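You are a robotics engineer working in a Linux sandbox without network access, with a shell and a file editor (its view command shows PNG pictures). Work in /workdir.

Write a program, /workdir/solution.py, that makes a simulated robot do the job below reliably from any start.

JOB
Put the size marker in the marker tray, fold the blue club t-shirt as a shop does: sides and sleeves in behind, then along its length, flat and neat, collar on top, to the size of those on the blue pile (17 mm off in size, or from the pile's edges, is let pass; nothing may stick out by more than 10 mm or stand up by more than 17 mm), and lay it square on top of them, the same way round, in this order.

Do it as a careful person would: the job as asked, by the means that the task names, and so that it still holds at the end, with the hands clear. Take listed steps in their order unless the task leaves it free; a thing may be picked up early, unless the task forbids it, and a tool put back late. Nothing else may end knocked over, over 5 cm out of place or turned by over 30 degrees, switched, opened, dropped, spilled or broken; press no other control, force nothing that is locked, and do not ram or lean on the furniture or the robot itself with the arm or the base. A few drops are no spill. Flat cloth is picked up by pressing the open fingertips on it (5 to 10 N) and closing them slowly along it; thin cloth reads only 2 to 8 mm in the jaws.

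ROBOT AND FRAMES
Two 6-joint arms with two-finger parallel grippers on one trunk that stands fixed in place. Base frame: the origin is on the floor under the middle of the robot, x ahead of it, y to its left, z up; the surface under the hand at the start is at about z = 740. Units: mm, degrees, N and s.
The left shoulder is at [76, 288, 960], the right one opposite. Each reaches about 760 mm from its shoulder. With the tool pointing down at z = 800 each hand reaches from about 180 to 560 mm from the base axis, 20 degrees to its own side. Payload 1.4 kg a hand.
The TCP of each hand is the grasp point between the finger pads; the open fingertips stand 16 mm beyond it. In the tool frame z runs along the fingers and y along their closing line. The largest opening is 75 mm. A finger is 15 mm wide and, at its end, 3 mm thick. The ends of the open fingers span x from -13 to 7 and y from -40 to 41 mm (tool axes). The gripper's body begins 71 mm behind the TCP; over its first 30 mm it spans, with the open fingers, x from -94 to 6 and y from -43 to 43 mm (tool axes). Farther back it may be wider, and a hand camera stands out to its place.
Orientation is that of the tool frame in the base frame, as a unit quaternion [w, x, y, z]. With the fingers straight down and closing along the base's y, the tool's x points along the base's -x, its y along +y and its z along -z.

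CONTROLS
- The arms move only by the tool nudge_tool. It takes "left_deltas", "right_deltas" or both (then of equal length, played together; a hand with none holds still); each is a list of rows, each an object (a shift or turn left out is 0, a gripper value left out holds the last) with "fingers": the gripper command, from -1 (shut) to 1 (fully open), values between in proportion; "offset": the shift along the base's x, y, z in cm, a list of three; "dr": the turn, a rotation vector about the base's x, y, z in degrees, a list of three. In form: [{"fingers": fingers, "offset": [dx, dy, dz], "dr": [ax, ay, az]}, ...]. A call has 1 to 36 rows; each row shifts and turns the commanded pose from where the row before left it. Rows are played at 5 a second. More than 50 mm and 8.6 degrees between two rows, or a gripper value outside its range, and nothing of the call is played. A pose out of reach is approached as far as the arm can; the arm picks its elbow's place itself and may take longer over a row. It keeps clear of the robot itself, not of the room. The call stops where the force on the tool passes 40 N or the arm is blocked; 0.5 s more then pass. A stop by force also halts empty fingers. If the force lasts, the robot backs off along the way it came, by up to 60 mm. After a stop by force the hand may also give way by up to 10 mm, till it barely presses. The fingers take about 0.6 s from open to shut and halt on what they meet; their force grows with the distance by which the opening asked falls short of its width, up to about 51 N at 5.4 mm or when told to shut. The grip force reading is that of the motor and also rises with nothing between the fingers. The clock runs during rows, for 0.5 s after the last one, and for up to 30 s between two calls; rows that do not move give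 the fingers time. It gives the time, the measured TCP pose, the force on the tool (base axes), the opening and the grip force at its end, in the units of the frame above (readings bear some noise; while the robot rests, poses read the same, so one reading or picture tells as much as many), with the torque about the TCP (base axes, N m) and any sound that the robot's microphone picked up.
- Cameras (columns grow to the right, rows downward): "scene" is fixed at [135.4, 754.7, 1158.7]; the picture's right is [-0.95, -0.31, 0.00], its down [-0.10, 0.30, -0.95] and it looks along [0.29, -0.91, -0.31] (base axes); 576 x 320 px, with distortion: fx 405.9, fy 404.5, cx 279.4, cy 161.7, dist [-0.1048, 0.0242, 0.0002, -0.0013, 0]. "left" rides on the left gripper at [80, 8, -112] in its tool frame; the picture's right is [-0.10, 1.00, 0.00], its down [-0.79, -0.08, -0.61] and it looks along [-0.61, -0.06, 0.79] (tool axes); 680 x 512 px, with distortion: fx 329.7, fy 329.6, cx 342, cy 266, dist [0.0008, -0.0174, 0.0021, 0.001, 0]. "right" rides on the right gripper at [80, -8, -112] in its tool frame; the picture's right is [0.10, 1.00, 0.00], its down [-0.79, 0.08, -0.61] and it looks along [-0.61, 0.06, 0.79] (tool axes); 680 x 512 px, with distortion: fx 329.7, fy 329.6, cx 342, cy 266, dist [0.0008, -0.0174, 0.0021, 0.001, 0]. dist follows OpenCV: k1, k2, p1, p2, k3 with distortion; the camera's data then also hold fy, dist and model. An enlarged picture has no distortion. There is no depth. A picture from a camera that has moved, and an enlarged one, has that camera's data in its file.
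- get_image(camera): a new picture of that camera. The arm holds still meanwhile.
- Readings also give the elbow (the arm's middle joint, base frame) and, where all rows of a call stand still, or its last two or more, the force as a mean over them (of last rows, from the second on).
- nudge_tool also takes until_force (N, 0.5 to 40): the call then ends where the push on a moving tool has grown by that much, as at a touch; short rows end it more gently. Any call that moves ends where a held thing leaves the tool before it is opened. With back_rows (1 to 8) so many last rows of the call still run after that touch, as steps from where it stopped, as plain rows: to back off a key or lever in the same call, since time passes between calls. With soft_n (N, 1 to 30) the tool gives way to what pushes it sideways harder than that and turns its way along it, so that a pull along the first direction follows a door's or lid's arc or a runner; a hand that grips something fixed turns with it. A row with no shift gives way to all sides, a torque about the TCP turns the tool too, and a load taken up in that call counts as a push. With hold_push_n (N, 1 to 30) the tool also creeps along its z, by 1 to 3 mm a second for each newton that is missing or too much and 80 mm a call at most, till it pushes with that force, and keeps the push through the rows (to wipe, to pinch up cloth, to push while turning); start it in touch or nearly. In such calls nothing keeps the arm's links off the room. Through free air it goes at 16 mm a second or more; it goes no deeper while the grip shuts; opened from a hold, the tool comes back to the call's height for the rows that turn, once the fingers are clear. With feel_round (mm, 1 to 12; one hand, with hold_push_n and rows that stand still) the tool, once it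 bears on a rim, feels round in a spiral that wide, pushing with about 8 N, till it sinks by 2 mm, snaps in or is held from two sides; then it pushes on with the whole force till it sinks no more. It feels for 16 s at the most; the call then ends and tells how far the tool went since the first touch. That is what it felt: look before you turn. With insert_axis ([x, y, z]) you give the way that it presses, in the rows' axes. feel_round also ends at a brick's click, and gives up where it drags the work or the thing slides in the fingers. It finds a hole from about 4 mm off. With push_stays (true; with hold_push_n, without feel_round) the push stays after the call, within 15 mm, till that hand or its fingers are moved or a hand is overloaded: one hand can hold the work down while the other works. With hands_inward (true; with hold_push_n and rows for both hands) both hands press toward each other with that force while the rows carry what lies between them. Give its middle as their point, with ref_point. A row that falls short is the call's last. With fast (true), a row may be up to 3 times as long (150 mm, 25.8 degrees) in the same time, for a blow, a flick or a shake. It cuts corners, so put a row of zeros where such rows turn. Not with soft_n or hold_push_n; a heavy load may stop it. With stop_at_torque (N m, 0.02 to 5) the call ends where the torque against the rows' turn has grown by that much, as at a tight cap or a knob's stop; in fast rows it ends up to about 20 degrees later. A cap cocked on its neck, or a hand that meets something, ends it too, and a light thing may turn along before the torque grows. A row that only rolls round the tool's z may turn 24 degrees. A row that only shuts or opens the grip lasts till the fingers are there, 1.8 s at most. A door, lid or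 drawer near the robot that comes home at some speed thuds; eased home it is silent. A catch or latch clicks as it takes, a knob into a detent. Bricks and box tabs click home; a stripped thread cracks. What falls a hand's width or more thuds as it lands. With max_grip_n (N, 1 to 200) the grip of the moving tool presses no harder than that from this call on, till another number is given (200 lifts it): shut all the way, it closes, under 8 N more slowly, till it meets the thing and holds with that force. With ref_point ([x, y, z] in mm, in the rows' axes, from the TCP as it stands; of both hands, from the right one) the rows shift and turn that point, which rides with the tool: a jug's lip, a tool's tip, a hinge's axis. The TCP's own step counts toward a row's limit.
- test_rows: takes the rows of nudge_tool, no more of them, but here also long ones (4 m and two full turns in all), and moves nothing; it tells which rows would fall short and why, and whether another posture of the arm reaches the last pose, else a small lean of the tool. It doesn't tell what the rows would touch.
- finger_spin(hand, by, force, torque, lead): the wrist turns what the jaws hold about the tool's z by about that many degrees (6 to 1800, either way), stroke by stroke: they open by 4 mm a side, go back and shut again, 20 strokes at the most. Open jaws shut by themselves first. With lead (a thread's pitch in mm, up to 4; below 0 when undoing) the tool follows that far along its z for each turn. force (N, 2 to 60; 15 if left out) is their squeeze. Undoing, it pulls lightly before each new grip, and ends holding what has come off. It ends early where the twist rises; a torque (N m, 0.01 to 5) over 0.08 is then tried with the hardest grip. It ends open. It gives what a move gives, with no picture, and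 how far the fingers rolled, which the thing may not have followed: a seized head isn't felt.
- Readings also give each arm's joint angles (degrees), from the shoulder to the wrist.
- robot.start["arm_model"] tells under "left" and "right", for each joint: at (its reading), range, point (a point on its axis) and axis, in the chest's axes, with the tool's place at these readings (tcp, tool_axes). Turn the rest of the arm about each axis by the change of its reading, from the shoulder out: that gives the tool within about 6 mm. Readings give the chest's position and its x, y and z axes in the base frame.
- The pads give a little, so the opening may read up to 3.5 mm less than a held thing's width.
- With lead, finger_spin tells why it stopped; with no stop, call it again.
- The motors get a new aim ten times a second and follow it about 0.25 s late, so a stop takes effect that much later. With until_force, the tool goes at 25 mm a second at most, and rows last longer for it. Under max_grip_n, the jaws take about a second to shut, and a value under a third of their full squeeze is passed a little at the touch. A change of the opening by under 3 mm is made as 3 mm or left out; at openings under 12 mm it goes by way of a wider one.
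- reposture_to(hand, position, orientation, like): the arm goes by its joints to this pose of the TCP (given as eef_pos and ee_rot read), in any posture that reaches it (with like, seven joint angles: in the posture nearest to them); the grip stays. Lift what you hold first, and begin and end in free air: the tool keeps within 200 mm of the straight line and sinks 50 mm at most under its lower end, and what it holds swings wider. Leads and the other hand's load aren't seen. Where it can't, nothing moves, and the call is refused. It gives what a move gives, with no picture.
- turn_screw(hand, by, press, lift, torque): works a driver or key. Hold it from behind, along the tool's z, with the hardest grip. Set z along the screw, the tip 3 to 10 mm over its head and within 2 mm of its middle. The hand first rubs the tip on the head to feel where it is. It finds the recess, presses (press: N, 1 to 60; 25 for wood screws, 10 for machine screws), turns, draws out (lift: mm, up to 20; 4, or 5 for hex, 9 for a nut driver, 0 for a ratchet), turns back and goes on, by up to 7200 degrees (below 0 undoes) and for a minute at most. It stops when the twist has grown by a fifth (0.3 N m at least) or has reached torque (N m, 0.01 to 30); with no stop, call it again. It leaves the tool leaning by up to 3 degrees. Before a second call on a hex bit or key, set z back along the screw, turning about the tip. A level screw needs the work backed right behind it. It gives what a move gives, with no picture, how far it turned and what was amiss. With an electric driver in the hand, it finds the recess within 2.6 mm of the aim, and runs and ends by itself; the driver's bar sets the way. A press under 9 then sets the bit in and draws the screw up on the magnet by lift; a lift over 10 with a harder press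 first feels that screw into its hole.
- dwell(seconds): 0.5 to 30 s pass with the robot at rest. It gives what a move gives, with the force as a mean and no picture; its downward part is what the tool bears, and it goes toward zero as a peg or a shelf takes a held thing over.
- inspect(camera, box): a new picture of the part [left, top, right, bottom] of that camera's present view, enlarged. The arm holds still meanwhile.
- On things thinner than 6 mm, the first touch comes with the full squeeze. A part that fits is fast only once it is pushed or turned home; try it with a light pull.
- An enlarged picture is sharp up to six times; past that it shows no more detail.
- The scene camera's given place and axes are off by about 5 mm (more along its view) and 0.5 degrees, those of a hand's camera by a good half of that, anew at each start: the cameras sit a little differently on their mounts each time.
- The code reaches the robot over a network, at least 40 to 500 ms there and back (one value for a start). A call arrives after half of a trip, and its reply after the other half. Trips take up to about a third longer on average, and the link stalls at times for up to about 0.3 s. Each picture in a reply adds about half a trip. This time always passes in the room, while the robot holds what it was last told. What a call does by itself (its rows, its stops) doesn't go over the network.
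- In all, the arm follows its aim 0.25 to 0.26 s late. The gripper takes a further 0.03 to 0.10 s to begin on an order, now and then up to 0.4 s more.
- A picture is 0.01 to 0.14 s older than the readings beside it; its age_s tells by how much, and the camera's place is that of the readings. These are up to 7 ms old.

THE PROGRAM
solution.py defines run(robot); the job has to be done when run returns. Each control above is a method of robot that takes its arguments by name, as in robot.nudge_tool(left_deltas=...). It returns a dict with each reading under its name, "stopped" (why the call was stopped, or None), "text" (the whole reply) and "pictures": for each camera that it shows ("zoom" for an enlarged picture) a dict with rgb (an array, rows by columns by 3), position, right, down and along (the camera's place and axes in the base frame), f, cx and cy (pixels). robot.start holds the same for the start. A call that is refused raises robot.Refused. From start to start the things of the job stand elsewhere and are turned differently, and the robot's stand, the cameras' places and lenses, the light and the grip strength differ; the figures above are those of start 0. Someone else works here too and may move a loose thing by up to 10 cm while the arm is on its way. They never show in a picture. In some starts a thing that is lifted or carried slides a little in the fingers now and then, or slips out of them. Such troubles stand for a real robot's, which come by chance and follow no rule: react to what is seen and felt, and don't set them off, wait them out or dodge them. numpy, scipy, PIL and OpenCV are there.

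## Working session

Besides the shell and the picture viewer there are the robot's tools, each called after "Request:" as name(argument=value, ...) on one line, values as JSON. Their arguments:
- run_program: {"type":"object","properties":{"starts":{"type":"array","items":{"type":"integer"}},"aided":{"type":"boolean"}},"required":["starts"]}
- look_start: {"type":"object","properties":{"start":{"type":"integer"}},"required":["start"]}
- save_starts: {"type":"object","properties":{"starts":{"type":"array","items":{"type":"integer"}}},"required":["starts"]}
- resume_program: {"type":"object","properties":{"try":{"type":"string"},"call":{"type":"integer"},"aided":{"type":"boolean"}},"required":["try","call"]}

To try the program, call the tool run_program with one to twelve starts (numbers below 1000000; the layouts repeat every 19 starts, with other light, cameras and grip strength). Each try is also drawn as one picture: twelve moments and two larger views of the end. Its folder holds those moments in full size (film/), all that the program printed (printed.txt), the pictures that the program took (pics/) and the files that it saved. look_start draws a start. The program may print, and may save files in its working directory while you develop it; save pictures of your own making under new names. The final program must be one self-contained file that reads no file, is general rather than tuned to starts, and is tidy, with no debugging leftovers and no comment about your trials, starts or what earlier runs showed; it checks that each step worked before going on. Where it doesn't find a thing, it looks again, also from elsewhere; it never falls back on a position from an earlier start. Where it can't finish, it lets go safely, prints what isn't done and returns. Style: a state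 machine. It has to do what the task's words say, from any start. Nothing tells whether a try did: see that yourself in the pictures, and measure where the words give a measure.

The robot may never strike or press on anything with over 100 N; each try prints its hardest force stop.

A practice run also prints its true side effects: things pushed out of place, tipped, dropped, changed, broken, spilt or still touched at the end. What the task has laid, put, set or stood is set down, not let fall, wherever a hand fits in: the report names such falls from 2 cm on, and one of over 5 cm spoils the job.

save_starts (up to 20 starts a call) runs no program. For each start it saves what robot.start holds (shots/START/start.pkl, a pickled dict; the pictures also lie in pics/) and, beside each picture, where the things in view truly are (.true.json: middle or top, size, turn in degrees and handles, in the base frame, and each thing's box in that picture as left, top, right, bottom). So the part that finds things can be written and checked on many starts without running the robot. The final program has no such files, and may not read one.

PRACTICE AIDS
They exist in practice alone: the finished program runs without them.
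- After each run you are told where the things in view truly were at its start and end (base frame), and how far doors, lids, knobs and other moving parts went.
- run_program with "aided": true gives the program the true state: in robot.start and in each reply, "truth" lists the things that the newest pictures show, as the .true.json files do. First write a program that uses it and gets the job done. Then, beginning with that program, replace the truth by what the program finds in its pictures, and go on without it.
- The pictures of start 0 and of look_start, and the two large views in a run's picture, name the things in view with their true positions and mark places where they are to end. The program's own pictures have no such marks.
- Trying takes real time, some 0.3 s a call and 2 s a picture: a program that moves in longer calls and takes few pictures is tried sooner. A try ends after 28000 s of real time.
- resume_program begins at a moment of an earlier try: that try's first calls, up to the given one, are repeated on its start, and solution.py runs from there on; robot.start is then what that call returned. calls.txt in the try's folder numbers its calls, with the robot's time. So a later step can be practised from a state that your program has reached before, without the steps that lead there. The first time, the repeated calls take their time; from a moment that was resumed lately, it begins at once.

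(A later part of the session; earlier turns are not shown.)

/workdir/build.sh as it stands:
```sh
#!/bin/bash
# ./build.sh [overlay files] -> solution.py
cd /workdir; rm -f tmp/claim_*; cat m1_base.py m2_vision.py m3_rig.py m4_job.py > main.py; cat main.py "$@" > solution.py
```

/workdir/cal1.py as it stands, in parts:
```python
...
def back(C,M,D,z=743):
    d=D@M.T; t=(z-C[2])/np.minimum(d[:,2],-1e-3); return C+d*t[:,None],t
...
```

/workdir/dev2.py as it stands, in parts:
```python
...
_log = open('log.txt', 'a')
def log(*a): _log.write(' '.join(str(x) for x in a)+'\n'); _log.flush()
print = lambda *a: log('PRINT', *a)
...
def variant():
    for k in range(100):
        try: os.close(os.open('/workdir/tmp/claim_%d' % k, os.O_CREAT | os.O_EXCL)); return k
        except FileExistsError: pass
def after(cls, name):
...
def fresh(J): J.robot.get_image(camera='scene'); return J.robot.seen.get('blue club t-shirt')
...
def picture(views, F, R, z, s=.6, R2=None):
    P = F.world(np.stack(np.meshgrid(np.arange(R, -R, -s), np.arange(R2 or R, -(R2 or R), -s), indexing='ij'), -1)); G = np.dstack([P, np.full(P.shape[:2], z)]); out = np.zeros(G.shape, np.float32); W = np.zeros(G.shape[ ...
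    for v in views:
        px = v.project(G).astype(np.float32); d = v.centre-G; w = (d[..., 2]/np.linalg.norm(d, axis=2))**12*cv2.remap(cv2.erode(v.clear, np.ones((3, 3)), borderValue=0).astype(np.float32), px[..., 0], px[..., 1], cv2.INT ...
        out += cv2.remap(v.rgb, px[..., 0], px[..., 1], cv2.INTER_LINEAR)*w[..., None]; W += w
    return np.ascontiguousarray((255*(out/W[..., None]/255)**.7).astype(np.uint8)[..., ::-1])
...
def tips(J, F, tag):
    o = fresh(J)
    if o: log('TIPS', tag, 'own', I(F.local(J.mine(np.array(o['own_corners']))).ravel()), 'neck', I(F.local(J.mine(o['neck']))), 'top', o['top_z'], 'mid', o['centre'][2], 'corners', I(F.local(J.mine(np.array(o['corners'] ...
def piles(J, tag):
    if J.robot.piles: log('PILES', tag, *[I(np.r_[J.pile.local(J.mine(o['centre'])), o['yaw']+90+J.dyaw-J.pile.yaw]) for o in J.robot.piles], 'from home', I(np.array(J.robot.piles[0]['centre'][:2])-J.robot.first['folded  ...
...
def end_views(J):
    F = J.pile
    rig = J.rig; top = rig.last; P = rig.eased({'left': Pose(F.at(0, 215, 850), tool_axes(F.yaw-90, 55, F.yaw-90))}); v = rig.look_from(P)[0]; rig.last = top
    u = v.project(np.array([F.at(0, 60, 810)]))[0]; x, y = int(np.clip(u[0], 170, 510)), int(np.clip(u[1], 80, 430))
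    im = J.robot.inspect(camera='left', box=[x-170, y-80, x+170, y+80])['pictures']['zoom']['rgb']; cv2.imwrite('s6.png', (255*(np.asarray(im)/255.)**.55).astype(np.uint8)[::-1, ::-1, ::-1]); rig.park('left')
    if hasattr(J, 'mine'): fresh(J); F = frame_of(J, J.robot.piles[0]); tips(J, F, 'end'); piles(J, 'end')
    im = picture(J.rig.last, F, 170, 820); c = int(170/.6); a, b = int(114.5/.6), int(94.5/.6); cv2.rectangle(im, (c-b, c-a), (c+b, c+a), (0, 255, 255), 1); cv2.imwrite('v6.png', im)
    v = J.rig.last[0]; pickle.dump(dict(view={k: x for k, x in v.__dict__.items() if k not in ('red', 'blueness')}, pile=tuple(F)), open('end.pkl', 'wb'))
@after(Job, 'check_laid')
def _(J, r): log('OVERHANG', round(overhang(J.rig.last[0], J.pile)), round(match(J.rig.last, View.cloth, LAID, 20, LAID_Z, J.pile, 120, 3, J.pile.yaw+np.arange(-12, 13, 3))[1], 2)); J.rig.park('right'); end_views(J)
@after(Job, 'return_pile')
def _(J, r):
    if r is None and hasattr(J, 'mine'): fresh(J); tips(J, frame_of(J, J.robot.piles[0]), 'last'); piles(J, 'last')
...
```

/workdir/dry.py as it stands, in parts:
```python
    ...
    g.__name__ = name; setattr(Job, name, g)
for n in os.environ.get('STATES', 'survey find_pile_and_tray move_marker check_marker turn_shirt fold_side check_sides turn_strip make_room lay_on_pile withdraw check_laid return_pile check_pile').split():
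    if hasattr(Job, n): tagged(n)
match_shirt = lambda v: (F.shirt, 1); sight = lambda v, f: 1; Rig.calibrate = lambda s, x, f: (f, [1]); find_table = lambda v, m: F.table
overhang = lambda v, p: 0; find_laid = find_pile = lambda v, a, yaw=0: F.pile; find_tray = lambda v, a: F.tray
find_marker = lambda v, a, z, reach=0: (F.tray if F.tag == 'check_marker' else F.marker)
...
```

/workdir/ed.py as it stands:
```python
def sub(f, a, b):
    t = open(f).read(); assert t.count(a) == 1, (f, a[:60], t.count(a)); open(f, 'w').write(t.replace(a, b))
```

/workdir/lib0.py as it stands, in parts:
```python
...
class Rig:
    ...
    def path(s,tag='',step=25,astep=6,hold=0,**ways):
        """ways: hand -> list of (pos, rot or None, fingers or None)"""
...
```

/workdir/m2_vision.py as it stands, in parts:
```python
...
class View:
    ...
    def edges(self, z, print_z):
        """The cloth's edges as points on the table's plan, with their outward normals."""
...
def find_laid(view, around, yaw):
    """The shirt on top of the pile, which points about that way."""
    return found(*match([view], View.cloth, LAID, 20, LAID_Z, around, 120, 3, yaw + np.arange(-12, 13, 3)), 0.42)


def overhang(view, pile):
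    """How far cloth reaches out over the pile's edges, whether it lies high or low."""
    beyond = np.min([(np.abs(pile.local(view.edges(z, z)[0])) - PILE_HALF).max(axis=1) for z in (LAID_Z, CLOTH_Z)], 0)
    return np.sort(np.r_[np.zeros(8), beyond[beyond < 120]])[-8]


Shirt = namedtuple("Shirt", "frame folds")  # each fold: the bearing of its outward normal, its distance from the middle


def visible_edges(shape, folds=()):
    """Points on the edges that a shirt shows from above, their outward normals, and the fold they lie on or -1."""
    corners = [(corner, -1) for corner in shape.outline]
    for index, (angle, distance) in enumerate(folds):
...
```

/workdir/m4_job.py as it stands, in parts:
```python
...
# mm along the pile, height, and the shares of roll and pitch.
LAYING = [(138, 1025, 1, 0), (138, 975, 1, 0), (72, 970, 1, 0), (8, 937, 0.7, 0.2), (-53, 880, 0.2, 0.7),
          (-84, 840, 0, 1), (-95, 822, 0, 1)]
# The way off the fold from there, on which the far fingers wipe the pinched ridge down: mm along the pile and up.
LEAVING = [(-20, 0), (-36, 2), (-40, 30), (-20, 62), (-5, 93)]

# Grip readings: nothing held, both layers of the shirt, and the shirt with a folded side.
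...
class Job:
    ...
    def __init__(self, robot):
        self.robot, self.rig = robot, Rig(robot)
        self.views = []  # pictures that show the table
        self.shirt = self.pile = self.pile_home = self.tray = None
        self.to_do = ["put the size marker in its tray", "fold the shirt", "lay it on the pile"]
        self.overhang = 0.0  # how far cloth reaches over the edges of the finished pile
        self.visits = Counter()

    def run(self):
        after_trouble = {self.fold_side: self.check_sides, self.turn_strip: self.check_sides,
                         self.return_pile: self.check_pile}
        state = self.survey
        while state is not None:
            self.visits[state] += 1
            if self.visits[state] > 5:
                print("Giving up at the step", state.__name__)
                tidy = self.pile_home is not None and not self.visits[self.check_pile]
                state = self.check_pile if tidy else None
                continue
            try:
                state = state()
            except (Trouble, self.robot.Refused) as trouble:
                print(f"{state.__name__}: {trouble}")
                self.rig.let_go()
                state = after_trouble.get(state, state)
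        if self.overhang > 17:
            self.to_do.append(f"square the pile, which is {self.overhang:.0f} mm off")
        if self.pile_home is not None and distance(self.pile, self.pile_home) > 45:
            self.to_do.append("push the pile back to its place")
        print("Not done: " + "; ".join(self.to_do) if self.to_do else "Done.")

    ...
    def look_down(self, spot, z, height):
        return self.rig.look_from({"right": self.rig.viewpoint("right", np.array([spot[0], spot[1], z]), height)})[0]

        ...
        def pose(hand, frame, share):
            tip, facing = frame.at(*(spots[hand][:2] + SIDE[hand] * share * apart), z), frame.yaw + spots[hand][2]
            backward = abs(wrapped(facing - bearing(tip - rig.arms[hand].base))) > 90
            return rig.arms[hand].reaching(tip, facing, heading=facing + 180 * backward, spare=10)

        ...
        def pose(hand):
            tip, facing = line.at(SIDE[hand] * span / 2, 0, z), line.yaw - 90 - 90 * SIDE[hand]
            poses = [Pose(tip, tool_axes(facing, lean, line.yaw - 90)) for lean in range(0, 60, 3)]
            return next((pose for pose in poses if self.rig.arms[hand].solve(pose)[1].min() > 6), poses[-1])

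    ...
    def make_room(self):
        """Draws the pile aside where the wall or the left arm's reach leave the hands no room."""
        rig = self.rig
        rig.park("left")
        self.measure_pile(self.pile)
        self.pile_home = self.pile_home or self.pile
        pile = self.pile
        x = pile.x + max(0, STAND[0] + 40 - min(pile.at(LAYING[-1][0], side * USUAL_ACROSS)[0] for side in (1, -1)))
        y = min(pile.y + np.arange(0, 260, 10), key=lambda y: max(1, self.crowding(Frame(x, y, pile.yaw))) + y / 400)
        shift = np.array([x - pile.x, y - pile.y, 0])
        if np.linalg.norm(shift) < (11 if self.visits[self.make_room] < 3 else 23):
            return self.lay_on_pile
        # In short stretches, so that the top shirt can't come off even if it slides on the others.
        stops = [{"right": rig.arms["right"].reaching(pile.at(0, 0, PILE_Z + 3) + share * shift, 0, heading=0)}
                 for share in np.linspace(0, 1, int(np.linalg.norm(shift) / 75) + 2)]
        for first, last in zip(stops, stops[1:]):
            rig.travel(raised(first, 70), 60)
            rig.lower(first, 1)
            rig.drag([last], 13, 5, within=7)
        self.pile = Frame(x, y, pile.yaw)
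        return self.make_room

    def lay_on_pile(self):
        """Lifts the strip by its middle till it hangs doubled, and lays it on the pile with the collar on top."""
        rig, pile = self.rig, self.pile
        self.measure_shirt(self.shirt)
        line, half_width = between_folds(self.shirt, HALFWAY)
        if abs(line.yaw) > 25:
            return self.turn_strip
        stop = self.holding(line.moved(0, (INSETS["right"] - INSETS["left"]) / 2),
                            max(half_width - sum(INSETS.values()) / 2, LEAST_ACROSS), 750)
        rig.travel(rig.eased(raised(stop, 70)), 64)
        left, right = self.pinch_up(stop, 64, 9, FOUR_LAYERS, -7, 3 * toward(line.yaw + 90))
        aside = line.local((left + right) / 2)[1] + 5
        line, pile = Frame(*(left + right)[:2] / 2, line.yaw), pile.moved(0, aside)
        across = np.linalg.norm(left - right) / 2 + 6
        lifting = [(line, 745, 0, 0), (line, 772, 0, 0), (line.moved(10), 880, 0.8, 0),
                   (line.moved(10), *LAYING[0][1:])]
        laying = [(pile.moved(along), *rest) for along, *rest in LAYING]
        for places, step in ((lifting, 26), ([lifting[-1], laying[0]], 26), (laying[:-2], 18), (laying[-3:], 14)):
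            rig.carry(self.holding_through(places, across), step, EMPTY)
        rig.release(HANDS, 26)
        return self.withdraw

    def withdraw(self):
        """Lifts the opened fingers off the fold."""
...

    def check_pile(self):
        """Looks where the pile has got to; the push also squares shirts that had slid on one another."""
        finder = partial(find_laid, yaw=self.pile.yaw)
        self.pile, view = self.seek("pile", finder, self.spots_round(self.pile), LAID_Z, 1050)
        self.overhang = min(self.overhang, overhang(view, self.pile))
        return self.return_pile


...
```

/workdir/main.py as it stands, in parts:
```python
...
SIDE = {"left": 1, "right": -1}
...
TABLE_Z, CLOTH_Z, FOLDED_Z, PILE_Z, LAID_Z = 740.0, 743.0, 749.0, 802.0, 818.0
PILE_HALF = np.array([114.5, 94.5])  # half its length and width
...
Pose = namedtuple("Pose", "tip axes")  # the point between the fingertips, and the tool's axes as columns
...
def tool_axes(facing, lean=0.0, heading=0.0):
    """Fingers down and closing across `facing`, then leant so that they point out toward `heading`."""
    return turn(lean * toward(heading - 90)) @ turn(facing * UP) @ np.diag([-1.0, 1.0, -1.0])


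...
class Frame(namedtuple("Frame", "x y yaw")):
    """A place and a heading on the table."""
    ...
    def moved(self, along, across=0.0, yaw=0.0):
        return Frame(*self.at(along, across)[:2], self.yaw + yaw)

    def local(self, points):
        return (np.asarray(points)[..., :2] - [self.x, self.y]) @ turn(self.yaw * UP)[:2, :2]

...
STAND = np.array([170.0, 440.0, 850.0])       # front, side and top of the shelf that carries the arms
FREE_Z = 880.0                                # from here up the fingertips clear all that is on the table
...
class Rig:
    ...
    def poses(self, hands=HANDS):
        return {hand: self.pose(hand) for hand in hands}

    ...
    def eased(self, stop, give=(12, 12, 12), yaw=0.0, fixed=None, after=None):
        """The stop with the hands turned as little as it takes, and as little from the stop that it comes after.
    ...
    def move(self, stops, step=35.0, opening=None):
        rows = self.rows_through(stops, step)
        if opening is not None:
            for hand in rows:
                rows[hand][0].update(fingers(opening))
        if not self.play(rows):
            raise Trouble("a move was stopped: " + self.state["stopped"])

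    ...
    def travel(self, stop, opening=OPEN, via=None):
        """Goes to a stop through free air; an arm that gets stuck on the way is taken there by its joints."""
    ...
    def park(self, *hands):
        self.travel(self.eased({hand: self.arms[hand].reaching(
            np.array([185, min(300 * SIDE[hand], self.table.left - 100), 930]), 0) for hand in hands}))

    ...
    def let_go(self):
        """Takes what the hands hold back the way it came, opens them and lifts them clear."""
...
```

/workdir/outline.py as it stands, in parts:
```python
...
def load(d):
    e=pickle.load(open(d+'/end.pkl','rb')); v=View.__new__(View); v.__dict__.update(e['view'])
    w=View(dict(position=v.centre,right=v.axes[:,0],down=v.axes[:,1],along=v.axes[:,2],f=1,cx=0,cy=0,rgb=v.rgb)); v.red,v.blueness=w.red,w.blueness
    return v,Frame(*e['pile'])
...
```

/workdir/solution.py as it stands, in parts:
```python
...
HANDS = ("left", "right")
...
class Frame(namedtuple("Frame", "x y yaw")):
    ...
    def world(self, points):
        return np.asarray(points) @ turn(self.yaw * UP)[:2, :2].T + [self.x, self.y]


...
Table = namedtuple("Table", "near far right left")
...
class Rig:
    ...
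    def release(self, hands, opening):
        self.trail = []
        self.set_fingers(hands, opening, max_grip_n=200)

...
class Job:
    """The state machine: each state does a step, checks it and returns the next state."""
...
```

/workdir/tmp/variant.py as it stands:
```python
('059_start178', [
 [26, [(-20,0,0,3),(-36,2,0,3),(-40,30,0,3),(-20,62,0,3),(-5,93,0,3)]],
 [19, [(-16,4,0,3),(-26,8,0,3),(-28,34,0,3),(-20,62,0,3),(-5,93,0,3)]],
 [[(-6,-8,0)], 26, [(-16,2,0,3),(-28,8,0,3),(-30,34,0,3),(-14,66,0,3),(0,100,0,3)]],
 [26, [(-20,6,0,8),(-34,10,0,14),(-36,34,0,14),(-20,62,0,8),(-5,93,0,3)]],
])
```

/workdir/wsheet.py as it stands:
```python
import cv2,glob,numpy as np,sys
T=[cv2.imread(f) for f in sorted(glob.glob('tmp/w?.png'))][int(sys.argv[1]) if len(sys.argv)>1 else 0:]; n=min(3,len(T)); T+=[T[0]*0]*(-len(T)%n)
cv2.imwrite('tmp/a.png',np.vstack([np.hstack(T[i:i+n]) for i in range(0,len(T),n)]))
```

```bash
cd /workdir && cp m4_job.py keep/m4_069.py && python3 - <<'E'
from ed import sub
sub('m4_job.py', '''LAYING = [(138, 1025, 1, 0), (138, 975, 1, 0), (72, 970, 1, 0), (8, 937, 0.7, 0.2), (-53, 880, 0.2, 0.7),
          (-84, 840, 0, 1), (-95, 822, 0, 1)]
# The way off the fold from there, on which the far fingers wipe the pinched ridge down: mm along the pile and up.
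LEAVING = [(-20, 0), (-36, 2), (-40, 30), (-20, 62), (-5, 93)]
''', '''LAYING = [(140, 1025, 1, 0), (140, 975, 1, 0), (76, 970, 1, 0), (12, 937, 0.7, 0.2), (-49, 880, 0.2, 0.7),
          (-80, 840, 0, 1), (-91, 822, 0, 1)]
WIPE = 36.0  # how far the opened fingers go on from there, to lay the pinched ridge down
''')
sub('m4_job.py', '''        self.overhang = 0.0  # how far cloth reaches over the edges of the finished pile
''', '''        self.overhang = 0.0  # how far cloth reaches over the edges of the finished pile
        self.bulge = None    # where the laid shirt's sides reach out farthest, along and across the pile
''')
sub('m4_job.py', '''        after_trouble = {self.fold_side: self.check_sides, self.turn_strip: self.check_sides,
                         self.return_pile: self.check_pile}
''', '''        after_trouble = {self.fold_side: self.check_sides, self.turn_strip: self.check_sides,
                         self.wipe_fold: self.withdraw, self.pat_side: self.check_laid,
                         self.return_pile: self.check_pile}
''')
sub('m4_job.py', '''                print("Giving up at the step", state.__name__)
''', '''                print("Giving up at the step", state.__name__)
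                self.rig.let_go()
''')
sub('m4_job.py', 'STAND[0] + 40 - min(', 'STAND[0] + 44 - min(')
sub('m4_job.py', '[1] + 5\n', '[1] + 8\n')
s=open('m4_job.py').read(); a=s.index('        return self.withdraw\n\n    def withdraw'); b=s.index('    def check_pile')
s=s[:a]+'''        return self.wipe_fold

    def shifted(self, along, up):
        """The stop with both hands so far along the pile and up from where they are, and a little farther apart."""
        return self.rig.eased({hand: Pose(Frame(*tip[:2], self.pile.yaw).at(along, 2 * SIDE[hand], tip[2] + up), axes)
                               for hand, (tip, axes) in self.rig.poses().items()}, (4, 10, 6), self.pile.yaw)

    def wipe_fold(self):
        """Lays the pinched ridge down with the far fingers, as far as the stand leaves them room."""
        room = min(pose.tip[0] for pose in self.rig.poses().values()) - STAND[0] - 18
        wipe = np.clip(room, 10, WIPE)
        self.rig.move([self.shifted(-wipe / 2, 0), self.shifted(-wipe, 2)], step=16)
        return self.withdraw

    def withdraw(self):
        """Lifts the opened fingers off the fold."""
        if min(pose.tip[2] for pose in self.rig.poses().values()) > FREE_Z - 5:
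            return self.check_laid
        self.rig.move([self.shifted(2, 30), self.shifted(16, 60), self.shifted(30, 90)], step=18)
        return self.withdraw

    # Squaring the pile

    def check_laid(self):
        """Looks whether the shirt lies on the pile with its print up and within the pile's edges."""
        self.rig.park("left")
        view = self.look_down(self.pile.at(-45, 0), LAID_Z, 1060)
        if find_laid(view, self.pile, self.pile.yaw) is None:
            print("The shirt doesn't lie neatly on the pile.")
            return self.return_pile
        self.to_do, self.overhang, self.bulge = [], overhang(view, self.pile), bulge(view, self.pile)
        if abs(self.bulge[1]) > PILE_HALF[1] + 8 and self.visits[self.pat_side] < 3:
            return self.pat_side
        return self.return_pile

    def push(self, first, last, z):
        """Pushes from one place to another with the flat of the open fingers; the places point away from the pile."""
        def at(place, height):
            return {"right": Pose(place.at(0, 0, height), tool_axes(place.yaw))}

        rig = self.rig
        rig.travel(rig.eased(at(first, FREE_Z)))
        rig.move([rig.eased(at(first, z + 25))])
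        rig.move([rig.eased(at(first, z))], step=12)
        rig.move([at(last, z)], step=6)
        rig.move([rig.eased(at(last.moved(30), height)) for height in (z + 5, FREE_Z)], step=20)

    def pat_side(self):
        """Pushes a bulge of the laid shirt in till it is flush with the pile."""
        along, across = self.bulge
        side = np.sign(across)
        flush = self.pile.moved(np.clip(along, -40, 42), side * (PILE_HALF[1] + 6), side * 90)
        self.push(flush.moved(abs(across) - PILE_HALF[1] + 16), flush, PILE_Z - 14)
        return self.check_laid

    def return_pile(self):
        """Pushes the pile back to where it was."""
        pile, home = self.pile, self.pile_home._replace(x=self.pile.x)
        if pile.y - home.y < 18:
            self.rig.park("right")
            return None
        self.push(pile.moved(0, PILE_HALF[1] + 35, 93), home.moved(0, PILE_HALF[1] - 4, 93), TABLE_Z + 10)
        self.pile = home
        return self.check_pile

'''+s[b:]
open('m4_job.py','w').write(s)
sub('m2_vision.py', '''    return np.sort(np.r_[np.zeros(8), beyond[beyond < 120]])[-8]
''', '''    return np.sort(np.r_[np.zeros(8), beyond[beyond < 120]])[-8]


def bulge(view, pile):
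    """Where a side of the shirt on the pile reaches out farthest: along the pile and across it."""
    points = pile.local(view.edges(LAID_Z - 3, LAID_Z)[0])
    points = np.vstack([np.zeros((8, 2)), points[(np.abs(points) < PILE_HALF + (0, 45)).all(axis=1)]])
    return points[np.argsort(np.abs(points[:, 1]))[-8]]
''')
E
sed -i 's/^overhang = lambda v, p: 0;/overhang = lambda v, p: 0; BUL = [];  bulge = lambda v, p: np.array([(60, -112), (60, 112), (0, 0)][J.visits[J.pat_side]]);/; s/lay_on_pile withdraw check_laid/lay_on_pile wipe_fold withdraw check_laid pat_side/' dry.py
./build.sh && python3 dry.py 2>&1 | grep -v Done | cut -c1-220; cat > t45.py <<'E'
import sys; a=sys.argv[:]; sys.argv=['x','none']; exec(open('outline.py').read().split("if __name__")[0])
for d in sorted(glob.glob('runs/059_start*/end.pkl')+glob.glob('runs/069_start*/end.pkl')):
    v,F=load(d[:-8]); print(d[5:8],d[14:17],np.round(bulge(v,F)),end='; ')
E
python3 t45.py
```

```text
== 0 calls 106 rows 1068 cpu 9 room 2 ({'withdraw': 0}, array([ 0., 60.]))
== 1 calls 107 rows 1076 cpu 10 room 2 ({'lay_on_pile': 23, 'withdraw': 2}, array([ 0., 40.]))
== 2 calls 106 rows 1061 cpu 8 room 2 ({'wipe_fold': 40, 'withdraw': 7}, array([ 8., 50.]))
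== 3 calls 95 rows 978 cpu 5 room 1 ({'withdraw': 0}, array([0., 0.]))
== 4 calls 94 rows 988 cpu 6 room 1 ({'lay_on_pile': 24, 'withdraw': 0}, array([0., 0.]))
== 5 calls 111 rows 1091 cpu 9 room 2 ({'lay_on_pile': 22, 'wipe_fold': 36, 'withdraw': 7}, array([ 8., 80.]))
== 6 calls 111 rows 1081 cpu 8 room 2 ({'wipe_fold': 40, 'withdraw': 8}, array([11., 90.]))
== 7 calls 94 rows 978 cpu 4 room 1 ({'withdraw': 0}, array([0., 0.]))
== 8 calls 116 rows 1158 cpu 14 room 2 ({'lay_on_pile': 25, 'wipe_fold': 23, 'withdraw': 0}, array([  0., 210.])) return_pile[ 19.  -1. 235.  74. 127.  77.]
== 9 calls 95 rows 991 cpu 6 room 1 ({'lay_on_pile': 21, 'withdraw': 2}, array([0., 0.]))
== 10 calls 105 rows 1071 cpu 7 room 2 ({'withdraw': 2}, array([ 0., 40.]))
== 11 calls 106 rows 1068 cpu 9 room 2 ({'lay_on_pile': 22, 'withdraw': 1}, array([ 0., 30.]))
== 12 calls 105 rows 1072 cpu 7 room 2 ({'withdraw': 0}, array([ 0., 50.]))
== 13 calls 95 rows 979 cpu 6 room 1 ({'lay_on_pile': 25, 'wipe_fold': 37, 'withdraw': 16}, array([0., 0.])) check_laid[ 15.  -3.  45.  77.  17. 105.]
== 14 calls 110 rows 1123 cpu 10 room 2 ({'lay_on_pile': 23, 'withdraw': 0}, array([  0., 130.]))
== 15 calls 105 rows 1079 cpu 9 room 2 ({'wipe_fold': 23, 'withdraw': 0}, array([ 0., 50.]))
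== 16 calls 106 rows 1060 cpu 8 room 2 ({'wipe_fold': 37, 'withdraw': 2}, array([ 0., 20.]))
== 17 calls 93 rows 973 cpu 6 room 1 ({'lay_on_pile': 22, 'withdraw': 1}, array([0., 0.]))
== 18 calls 93 rows 977 cpu 7 room 1 ({'lay_on_pile': 23, 'withdraw': 0}, array([0., 0.]))
059 171 [  73. -101.]; 059 173 [ 84. -98.]; 059 176 [-99. -96.]; 059 178 [ 29. 106.]; 059 179 [ 95. -99.]; 059 180 [ 54. -94.]; 059 181 [ 47. 106.]; 059 184 [-45. -91.]; 059 185 [   8. -105.]; 059 186 [ 67. -95.]; 059 188 [47. 92.]; 059 196 [  11. -101.]; 069 171 [ 91. -97.]; 069 173 [ 81. -99.]; 069 176 [ 58. -99.]; 069 178 [  21. -104.]; 069 179 [  95. -107.]; 069 180 [  80. -106.]; 069 181 [ 44. 114.]; 069 184 [ 47. -97.]; 069 185 [  83. -102.]; 069 186 [  60. -100.]; 069 196 [  46. -108.]; 
```

```bash
cd /workdir; cat > e34.py <<'E'

import re
def survey(J):
    run_dir, first = eval(open('/workdir/tmp/variant.py').read()); rig = J.rig
    L = open(f'/workdir/runs/{run_dir}/log.txt').read().split('\n'); num = lambda s: np.array([float(x) for x in re.findall(r'-?\d+\.?\d*', s)])
    i = max(i for i, l in enumerate(L) if l.startswith('SURVEY')); s = num(L[i]); S = Frame(*s[:3]); T = Frame(*(s[:3]-num(L[i+1])))
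    J.mine = lambda p: S.world(T.local(np.array(p, float))); J.dyaw = S.yaw-T.yaw
    rig.arms['left'].errors, rig.arms['right'].errors, rig.table = s[-36:-18], s[-18:], Table(*s[3:7])
    hang = [i for i, x in enumerate(L) if 'TIPS hang' in x][0]; P = [Frame(*num(l)[:3]) for l in L[:hang] if l.startswith('SEEK pile')]
    J.pile, J.pile_home = P[-1], P[1]; J.robot.first['folded club t-shirt'] = {'centre': [*P[1][:2], 0]}
    if first == 'wipe_fold': rig.release(HANDS, 26)
    return getattr(J, first)
Job.survey = survey
E
python3 - <<'E'
from ed import sub
sub('dev2.py', """J.rig.park('right'); end_views(J)""", """log('BULGE', J.bulge)
@after(Job, 'pat_side')
def _(J, r):
    if hasattr(J, 'mine'): tips(J, J.pile, 'patted')""")
sub('dev2.py', """@after(Job, 'return_pile')
def _(J, r):""", """_return_pile = Job.return_pile
def return_pile(J):
    if J.visits[J.return_pile] == 1: J.rig.park('right'); end_views(J)
    return _return_pile(J)
Job.return_pile = return_pile
@after(Job, 'return_pile')
def _(J, r):""")
sub('dev2.py', """@after(Job, 'check_laid')
def _(J, r): log(""", """@after(Job, 'check_laid')
def _(J, r):
    if J.visits[J.check_laid] == 1: v5 = picture(J.rig.last, J.pile, 170, 820); c = int(170/.6); a, b = int(114.5/.6), int(94.5/.6); cv2.rectangle(v5, (c-b, c-a), (c+b, c+a), (0, 255, 255), 1); cv2.imwrite('v5.png', v5)
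    log(""")
E
echo "('059_start178', 'wipe_fold')" > tmp/variant.py; ./build.sh dev2.py e34.py; python3 -c "import ast;ast.parse(open('/workdir/solution.py').read())"; for n in 179 196 181; do grep -E 'withdraw\]' runs/069_start$n/log.txt | cut -c1-60; done
```

```text
166 [withdraw] t=429.2 rt=20  | l [215, -248, 915] F[0, 1, -
168 [withdraw] t=345.4 rt=26  | l [228, -123, 917] F[-2, 0, 
145 [withdraw] t=309.6 rt=29  | l [250, -173, 916] F[0, -1, 
```

Request:
resume_program(try="059_start178", call=139, aided=true)

```text
start 178: the program ran to its end; ended at 404 s after 49 calls; force stops 0; side effects: none; picture: runs/070_start178/film.png
truly, at the start (base frame, mm): size marker middle [295.0, -206.0, 812.0], turned -95.0 degrees; tray top [555.0, -325.0, 744.0], turned -90.0 degrees; blue club t-shirt middle [477.0, 132.0, 742.0], its own corners (two of the hem, then the upper outer ends) [[234.0, 281.0, 742.0], [259.0, -51.0, 742.0], [610.0, -111.0, 743.0], [573.0, 393.0, 743.0]], the middle of its top edge [679.0, 148.0, 742.0], 100% lying open; folded club t-shirt middle [340.0, -211.0, 792.0], turned -95.0 degrees; folded club t-shirt middle [346.0, -209.0, 771.0], turned -94.0 degrees; folded club t-shirt middle [340.0, -217.0, 750.0], turned -96.0 degrees; marker tray middle [555.0, -325.0, 748.0], turned -90.0 degrees
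truly, at the end (base frame, mm): size marker middle [559.0, -327.0, 754.0], turned -179.0 degrees; tray top [555.0, -325.0, 744.0], turned -90.0 degrees; blue club t-shirt middle [322.0, -209.0, 815.0], its own corners (two of the hem, then the upper outer ends) [[418.0, -130.0, 805.0], [401.0, -252.0, 807.0], [372.0, -151.0, 820.0], [387.0, -210.0, 808.0]], the middle of its top edge [440.0, -239.0, 804.0], 29% lying open; folded club t-shirt middle [341.0, -213.0, 792.0], turned -96.0 degrees; folded club t-shirt middle [347.0, -210.0, 771.0], turned -94.0 degrees; folded club t-shirt middle [341.0, -218.0, 750.0], turned -96.0 degrees; marker tray middle [555.0, -325.0, 748.0], turned -90.0 degrees
```

```bash
cd /workdir; cut -c1-200 runs/070_start178/log.txt
```

```text
KIND 
1 [release/set_fingers] t=315.2 rt=83  | l [264, -140, 827] F[0, 0, 1] w25.5 | r [256, -269, 824] F[1, -1, 0] w26.6
2 [wipe_fold] t=317.1 rt=25  | l [233, -138, 829] F[1, -2, -2] w25.5 | r [223, -267, 825] F[-1, -1, -1] w26.6
3 [withdraw] t=319.2 rt=20  | l [265, -139, 920] F[0, -1, -2] w25.5 | r [254, -272, 917] F[-1, 0, -1] w26.6
TIPS laid own [68, 93, 62, -32, 23, 66, 45, 9] neck [100, -15] top 838.0 mid 815.0 corners [87, 94, -114, 84, -114, -91, 95, -95]
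5 [check_laid/park/travel] t=325.3 rt=7  | l [184, 300, 930] F[-1, 0, -1] w74.9
6 [check_laid/look_from/travel] t=329.8 rt=5  | r [244, -228, 1018] F[0, 0, -1] w74.9
OVERHANG 11 0.62
BULGE [ 29.3 107.7]
9 [pat_side/push/travel] t=335.8 rt=3  | r [396, -86, 882] F[-3, -2, -1] w74.9
10 [pat_side/push] t=337.2 rt=4  | r [387, -90, 813] F[-3, -2, -1] w74.9
11 [pat_side/push] t=338.6 rt=5  | r [395, -83, 790] F[0, 0, 0] w74.9
12 [pat_side/push] t=340.6 rt=12  | r [390, -114, 784] F[3, 3, 0] w74.9
13 [pat_side/push] t=342.8 rt=16  | r [397, -84, 879] F[0, 1, -1] w74.9
TIPS patted own [68, 89, 61, -34, 24, 64, 44, 6] neck [99, -18] top 838.0 mid 815.0 corners [88, 92, -113, 84, -115, -91, 93, -97]
15 [check_laid/park/travel] t=344.2 rt=1  | l [184, 300, 930] F[-1, 0, 1] w74.9
16 [check_laid/look_from/travel] t=348.3 rt=4  | r [244, -230, 1021] F[-1, 0, -2] w74.9
OVERHANG 8 0.63
BULGE [ 28.8 104.5]
19 [pat_side/push/travel] t=354.1 rt=5  | r [396, -90, 881] F[-3, -3, -2] w74.9
20 [pat_side/push] t=355.3 rt=3  | r [386, -95, 817] F[0, 0, 1] w74.9
21 [pat_side/push] t=357.0 rt=5  | r [395, -86, 786] F[0, 0, 1] w74.9
22 [pat_side/push] t=359.0 rt=11  | r [389, -113, 785] F[3, 2, -1] w74.9
23 [pat_side/push] t=361.2 rt=14  | r [396, -84, 879] F[0, 0, -1] w74.9
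TIPS patted own [67, 88, 61, -34, 24, 64, 44, 6] neck [99, -18] top 838.0 mid 815.0 corners [88, 92, -113, 84, -115, -91, 93, -97]
25 [check_laid/park/travel] t=362.6 rt=1  | l [185, 300, 929] F[-1, -1, -1] w74.9
26 [check_laid/look_from/travel] t=366.7 rt=4  | r [246, -226, 1020] F[0, 0, 2] w74.9
OVERHANG 8 0.64
BULGE [ 57.2 103.8]
29 [pat_side/push/travel] t=372.7 rt=4  | r [404, -91, 880] F[-4, -3, 0] w74.9
30 [pat_side/push] t=373.9 rt=1  | r [400, -95, 817] F[0, 0, 1] w74.9
31 [pat_side/push] t=375.4 rt=1  | r [408, -88, 788] F[0, 0, 1] w74.9
32 [pat_side/push] t=377.2 rt=8  | r [404, -116, 784] F[3, 3, 0] w74.9
33 [pat_side/push] t=379.4 rt=14  | r [411, -88, 877] F[1, 0, -1] w74.9
TIPS patted own [68, 89, 61, -34, 24, 64, 44, 6] neck [99, -18] top 838.0 mid 815.0 corners [88, 92, -113, 84, -115, -91, 93, -98]
35 [check_laid/park/travel] t=380.8 rt=1  | l [185, 299, 930] F[1, 0, -2] w74.9
36 [check_laid/look_from/travel] t=384.9 rt=3  | r [243, -227, 1023] F[0, 0, 0] w74.9
OVERHANG 9 0.63
BULGE [ 29.5 105.6]
39 [park/travel] t=389.1 rt=3  | r [187, -298, 931] F[2, 1, 2] w74.9
40 [look_from/travel] t=394.1 rt=6  | l [372, 7, 848] F[1, 0, 1] w74.9
44 [park/travel] t=401.2 rt=4  | l [187, 296, 930] F[0, 0, 0] w74.9
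TIPS end own [68, 91, 64, -33, 24, 65, 45, 8] neck [101, -16] top 838.0 mid 815.0 corners [88, 94, -113, 83, -112, -93, 97, -95]
PILES end [-2, 0, -1] [4, 3, 1] [-1, -5, -1] from home [-11, 0]
47 [return_pile/park/travel] t=403.2 rt=2  | r [186, -300, 930] F[1, 2, 1] w74.9
TIPS last own [68, 91, 64, -33, 24, 65, 45, 8] neck [101, -16] top 838.0 mid 815.0 corners [88, 94, -113, 83, -112, -93, 97, -95]
PILES last [-2, 0, -1] [4, 3, 1] [-1, -5, -1] from home [-11, 0]
PRINT Done.
```

```bash
cd /workdir && cat > e35.py <<'E'

_k = 0
while os.path.exists(f'/workdir/tmp/w{_k}.png'): _k += 1
_z, _in, _hi, _n = eval(open('/workdir/tmp/pats.py').read())[_k]
def pat_side(self):
    along, across = self.bulge; side = np.sign(across)
    flush = self.pile.moved(np.clip(along, -40, _hi), side * (PILE_HALF[1] + 9 - _in), side * 90)
    self.push(flush.moved(abs(across) - PILE_HALF[1] + 13 + _in), flush, _z); tips(self, self.pile, 'patted')
    if self.visits[self.pat_side] >= _n: self.visits[self.pat_side] = 3
    return self.check_laid
Job.pat_side = pat_side
def return_pile(J):
    fresh(J); piles(J, 'end'); im = picture(J.rig.last, J.pile, 150, 820); c = int(150/.6); a, b = int(114.5/.6), int(94.5/.6); cv2.rectangle(im, (c-b, c-a), (c+b, c+a), (0, 255, 255), 1)
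    cv2.imwrite(f'/workdir/tmp/w{_k}.png', cv2.resize(im, (380, 380), interpolation=cv2.INTER_AREA))
    import builtins; _log.close(); builtins.print((_z, _in, _hi, _n), *[l[:130] for l in open('log.txt') if l.startswith(('TIPS', 'BULGE', 'PILES'))]); sys.stdout.flush(); globals()['log'] = lambda *a: 0
Job.return_pile = return_pile
E
echo "[(788, 3, 42, 2), (801, 9, 50, 2), (795, 6, 60, 2)]" > tmp/pats.py; rm -f tmp/w?.png; echo "('069_start179', 'check_laid')" > tmp/variant.py; ./build.sh dev2.py e34.py e35.py
```

```text
(no output)
```

Request:
resume_program(try="069_start179", call=166, aided=true)

```text
start 179: the program ran to its end; ended at 488 s after 25 calls; force stops 0; side effects: cs pile was pushed out of place; picture: runs/071_start179/film.png
truly, at the start (base frame, mm): size marker middle [279.0, -558.0, 812.0], turned -90.0 degrees; tray top [555.0, -525.0, 744.0], turned -90.0 degrees; blue club t-shirt middle [437.0, -112.0, 742.0], its own corners (two of the hem, then the upper outer ends) [[184.0, 19.0, 742.0], [232.0, -310.0, 742.0], [587.0, -345.0, 743.0], [514.0, 154.0, 743.0]], the middle of its top edge [638.0, -83.0, 742.0], 100% lying open; folded club t-shirt middle [324.0, -560.0, 792.0], turned -90.0 degrees; folded club t-shirt middle [332.0, -554.0, 771.0], turned -89.0 degrees; folded club t-shirt middle [324.0, -562.0, 750.0], turned -92.0 degrees
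truly, at the end (base frame, mm): size marker middle [554.0, -529.0, 754.0], turned 0.0 degrees; tray top [555.0, -525.0, 744.0], turned -90.0 degrees; blue club t-shirt middle [293.0, -319.0, 817.0], its own corners (two of the hem, then the upper outer ends) [[398.0, -266.0, 814.0], [352.0, -344.0, 805.0], [355.0, -277.0, 827.0], [370.0, -336.0, 803.0]], the middle of its top edge [405.0, -351.0, 804.0], 29% lying open; folded club t-shirt middle [308.0, -319.0, 792.0], turned -97.0 degrees; folded club t-shirt middle [313.0, -329.0, 771.0], turned -95.0 degrees; folded club t-shirt middle [306.0, -338.0, 750.0], turned -98.0 degrees
(788, 3, 42, 2) BULGE [  67.8 -107. ]
 TIPS patted own [82, 64, 45, -19, 41, 48, 62, -10] neck [99, -20] top 840.0 mid 817.0 corners [85, 106, -114, 74, -121, -90, 92, - BULGE [  55.  -102.5]
 TIPS patted own [82, 64, 45, -19, 41, 48, 62, -9] neck [99, -20] top 840.0 mid 817.0 corners [85, 106, -114, 74, -121, -90, 92, -1 BULGE [  66.9 -104.2]
 PILES end [-1, 1, -1] [5, -8, 1] [-1, -18, -2] from home [-8, 240]
```

Request:
resume_program(try="069_start179", call=166, aided=true)

```text
start 179: the program ran to its end; ended at 486 s after 25 calls; force stops 0; side effects: cs pile was pushed out of place; picture: runs/072_start179/film.png
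truly, at the start (base frame, mm): size marker middle [279.0, -558.0, 812.0], turned -90.0 degrees; tray top [555.0, -525.0, 744.0], turned -90.0 degrees; blue club t-shirt middle [437.0, -112.0, 742.0], its own corners (two of the hem, then the upper outer ends) [[184.0, 19.0, 742.0], [232.0, -310.0, 742.0], [587.0, -345.0, 743.0], [514.0, 154.0, 743.0]], the middle of its top edge [638.0, -83.0, 742.0], 100% lying open; folded club t-shirt middle [324.0, -560.0, 792.0], turned -90.0 degrees; folded club t-shirt middle [332.0, -554.0, 771.0], turned -89.0 degrees; folded club t-shirt middle [324.0, -562.0, 750.0], turned -92.0 degrees
truly, at the end (base frame, mm): size marker middle [554.0, -529.0, 754.0], turned 0.0 degrees; tray top [555.0, -525.0, 744.0], turned -90.0 degrees; blue club t-shirt middle [293.0, -320.0, 817.0], its own corners (two of the hem, then the upper outer ends) [[397.0, -264.0, 815.0], [352.0, -343.0, 805.0], [354.0, -277.0, 827.0], [370.0, -336.0, 803.0]], the middle of its top edge [405.0, -351.0, 804.0], 29% lying open; folded club t-shirt middle [307.0, -320.0, 792.0], turned -96.0 degrees; folded club t-shirt middle [313.0, -329.0, 771.0], turned -95.0 degrees; folded club t-shirt middle [306.0, -339.0, 750.0], turned -98.0 degrees
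(801, 9, 50, 2) BULGE [  65.  -105.8]
 TIPS patted own [80, 67, 45, -17, 40, 50, 62, -7] neck [98, -17] top 840.0 mid 817.0 corners [82, 108, -116, 74, -120, -91, 94, -1 BULGE [ 51.1 104.2]
 TIPS patted own [81, 66, 45, -18, 40, 48, 62, -9] neck [99, -20] top 841.0 mid 817.0 corners [83, 102, -116, 73, -121, -92, 92, -1 BULGE [  70.3 -105.4]
 PILES end [-2, 0, 0] [5, -8, 1] [-1, -19, -2] from home [-9, 239]
```

```bash
cd /workdir; grep -h -E 'TIPS|push\]|SEEK' runs/071_start179/log.txt runs/072_start179/log.txt | cut -c1-170 | sed 's/own.*neck/neck/'; grep -E 'SEEK pile|PILES' runs/069_start179/log.txt; python3 wsheet.py
```

```text
6 [pat_side/push] t=448.1 rt=1  | r [326, -455, 818] F[1, 0, 0] w75.0
7 [pat_side/push] t=449.7 rt=1  | r [331, -459, 786] F[0, 0, 2] w75.0
8 [pat_side/push] t=451.8 rt=6  | r [336, -433, 784] F[0, 0, -1] w75.0
9 [pat_side/push] t=454.2 rt=10  | r [334, -461, 877] F[0, 1, -2] w75.0
TIPS patted neck [99, -20] top 840.0 mid 817.0 corners [85, 106, -114, 74, -121, -90, 92, -106]
16 [pat_side/push] t=470.6 rt=1  | r [329, -450, 814] F[0, 0, 2] w75.0
17 [pat_side/push] t=472.2 rt=1  | r [330, -454, 788] F[0, 1, 1] w75.0
18 [pat_side/push] t=474.2 rt=6  | r [331, -430, 786] F[1, -2, 0] w75.0
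19 [pat_side/push] t=476.6 rt=8  | r [332, -464, 880] F[0, 0, -1] w75.0
TIPS patted neck [99, -20] top 840.0 mid 817.0 corners [85, 106, -114, 74, -121, -90, 92, -105]
6 [pat_side/push] t=448.1 rt=1  | r [334, -456, 831] F[0, 0, 1] w75.0
7 [pat_side/push] t=449.6 rt=1  | r [339, -459, 799] F[0, 0, 2] w75.0
8 [pat_side/push] t=451.8 rt=8  | r [344, -427, 798] F[3, -2, -1] w75.0
9 [pat_side/push] t=454.0 rt=8  | r [342, -456, 877] F[0, 1, -2] w75.0
TIPS patted neck [98, -17] top 840.0 mid 817.0 corners [82, 108, -116, 74, -120, -91, 94, -102]
16 [pat_side/push] t=469.7 rt=1  | r [363, -205, 828] F[0, 0, 2] w75.0
17 [pat_side/push] t=471.2 rt=1  | r [372, -205, 801] F[-1, 1, 1] w75.0
18 [pat_side/push] t=473.4 rt=6  | r [366, -236, 799] F[2, 3, 1] w75.0
19 [pat_side/push] t=475.6 rt=9  | r [369, -209, 878] F[0, 0, -1] w75.0
TIPS patted neck [99, -20] top 841.0 mid 817.0 corners [83, 102, -116, 73, -121, -92, 92, -105]
SEEK pile [ 316.4 -559.3    1.2] [0.3 4.9 1.7] wall 145
SEEK pile [ 316.1 -559.4    1.1] [0.  4.8 1.6] wall 145
PILES seen [0, -5, -2] [8, 1, -1] [-1, -7, -4] from home [0, 2]
SEEK pile [ 303.4 -324.6   -6.9] [ 1.1 -1.5  0.6] wall 380
PILES seen [-14, 17, -9] [-9, 6, -7] [-16, -2, -10] from home [-16, 243]
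PILES end [-1, 1, -1] [5, -8, 1] [-1, -18, -2] from home [-16, 243]
SEEK pile [ 297.4 -577.4   -1.9] [ -5.7 -19.3  -1.4] wall 127
PILES seen [0, 1, -2] [8, 2, -1] [3, 3, -2] from home [-13, 8]
PILES last [5, 19, 1] [13, 21, 2] [8, 22, 1] from home [-13, 8]
```

View /workdir/tmp/a.png

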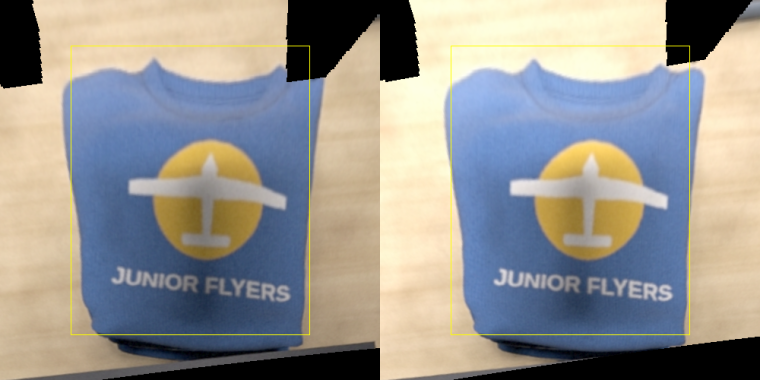

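```bash
cd /workdir; python3 - <<'E'
from ed import sub
sub('m4_job.py', 'if abs(self.bulge[1]) > PILE_HALF[1] + 8 and self.visits[self.pat_side] < 3:', 'if abs(self.bulge[1]) > PILE_HALF[1] + 11 and self.visits[self.pat_side] < 2:')
sub('m4_job.py', '''        """Pushes a bulge of the laid shirt in till it is flush with the pile."""
        along, across = self.bulge
        side = np.sign(across)
        flush = self.pile.moved(np.clip(along, -40, 42), side * (PILE_HALF[1] + 6), side * 90)
        self.push(flush.moved(abs(across) - PILE_HALF[1] + 16), flush, PILE_Z - 14)
''', '''        """Pushes a bulge of the laid shirt in, a little past the pile's edge because it springs back."""
        along, across = self.bulge
        edge = self.pile.moved(np.clip(along, -40, 50), np.sign(across) * PILE_HALF[1], np.sign(across) * 90)
        self.push(edge.moved(abs(across) - PILE_HALF[1] + 22), edge, PILE_Z - 1)
''')
E
./build.sh && python3 dry.py 1,17,13,8 2>&1 | cut -c1-220; ./build.sh dev2.py
```

```text
Done.
== 1 calls 107 rows 1076 cpu 10 room 2 ({'lay_on_pile': 23, 'withdraw': 2}, array([ 0., 40.]))
Done.
== 17 calls 93 rows 973 cpu 7 room 1 ({'lay_on_pile': 22, 'withdraw': 1}, array([0., 0.]))
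Done.
== 13 calls 95 rows 979 cpu 6 room 1 ({'lay_on_pile': 25, 'wipe_fold': 37, 'withdraw': 16}, array([0., 0.])) check_laid[ 15.  -3.  45.  77.  23. 105.]
Done.
== 8 calls 116 rows 1158 cpu 12 room 2 ({'lay_on_pile': 25, 'wipe_fold': 23, 'withdraw': 0}, array([  0., 210.])) return_pile[ 19.  -1. 235.  74. 127.  77.]
```

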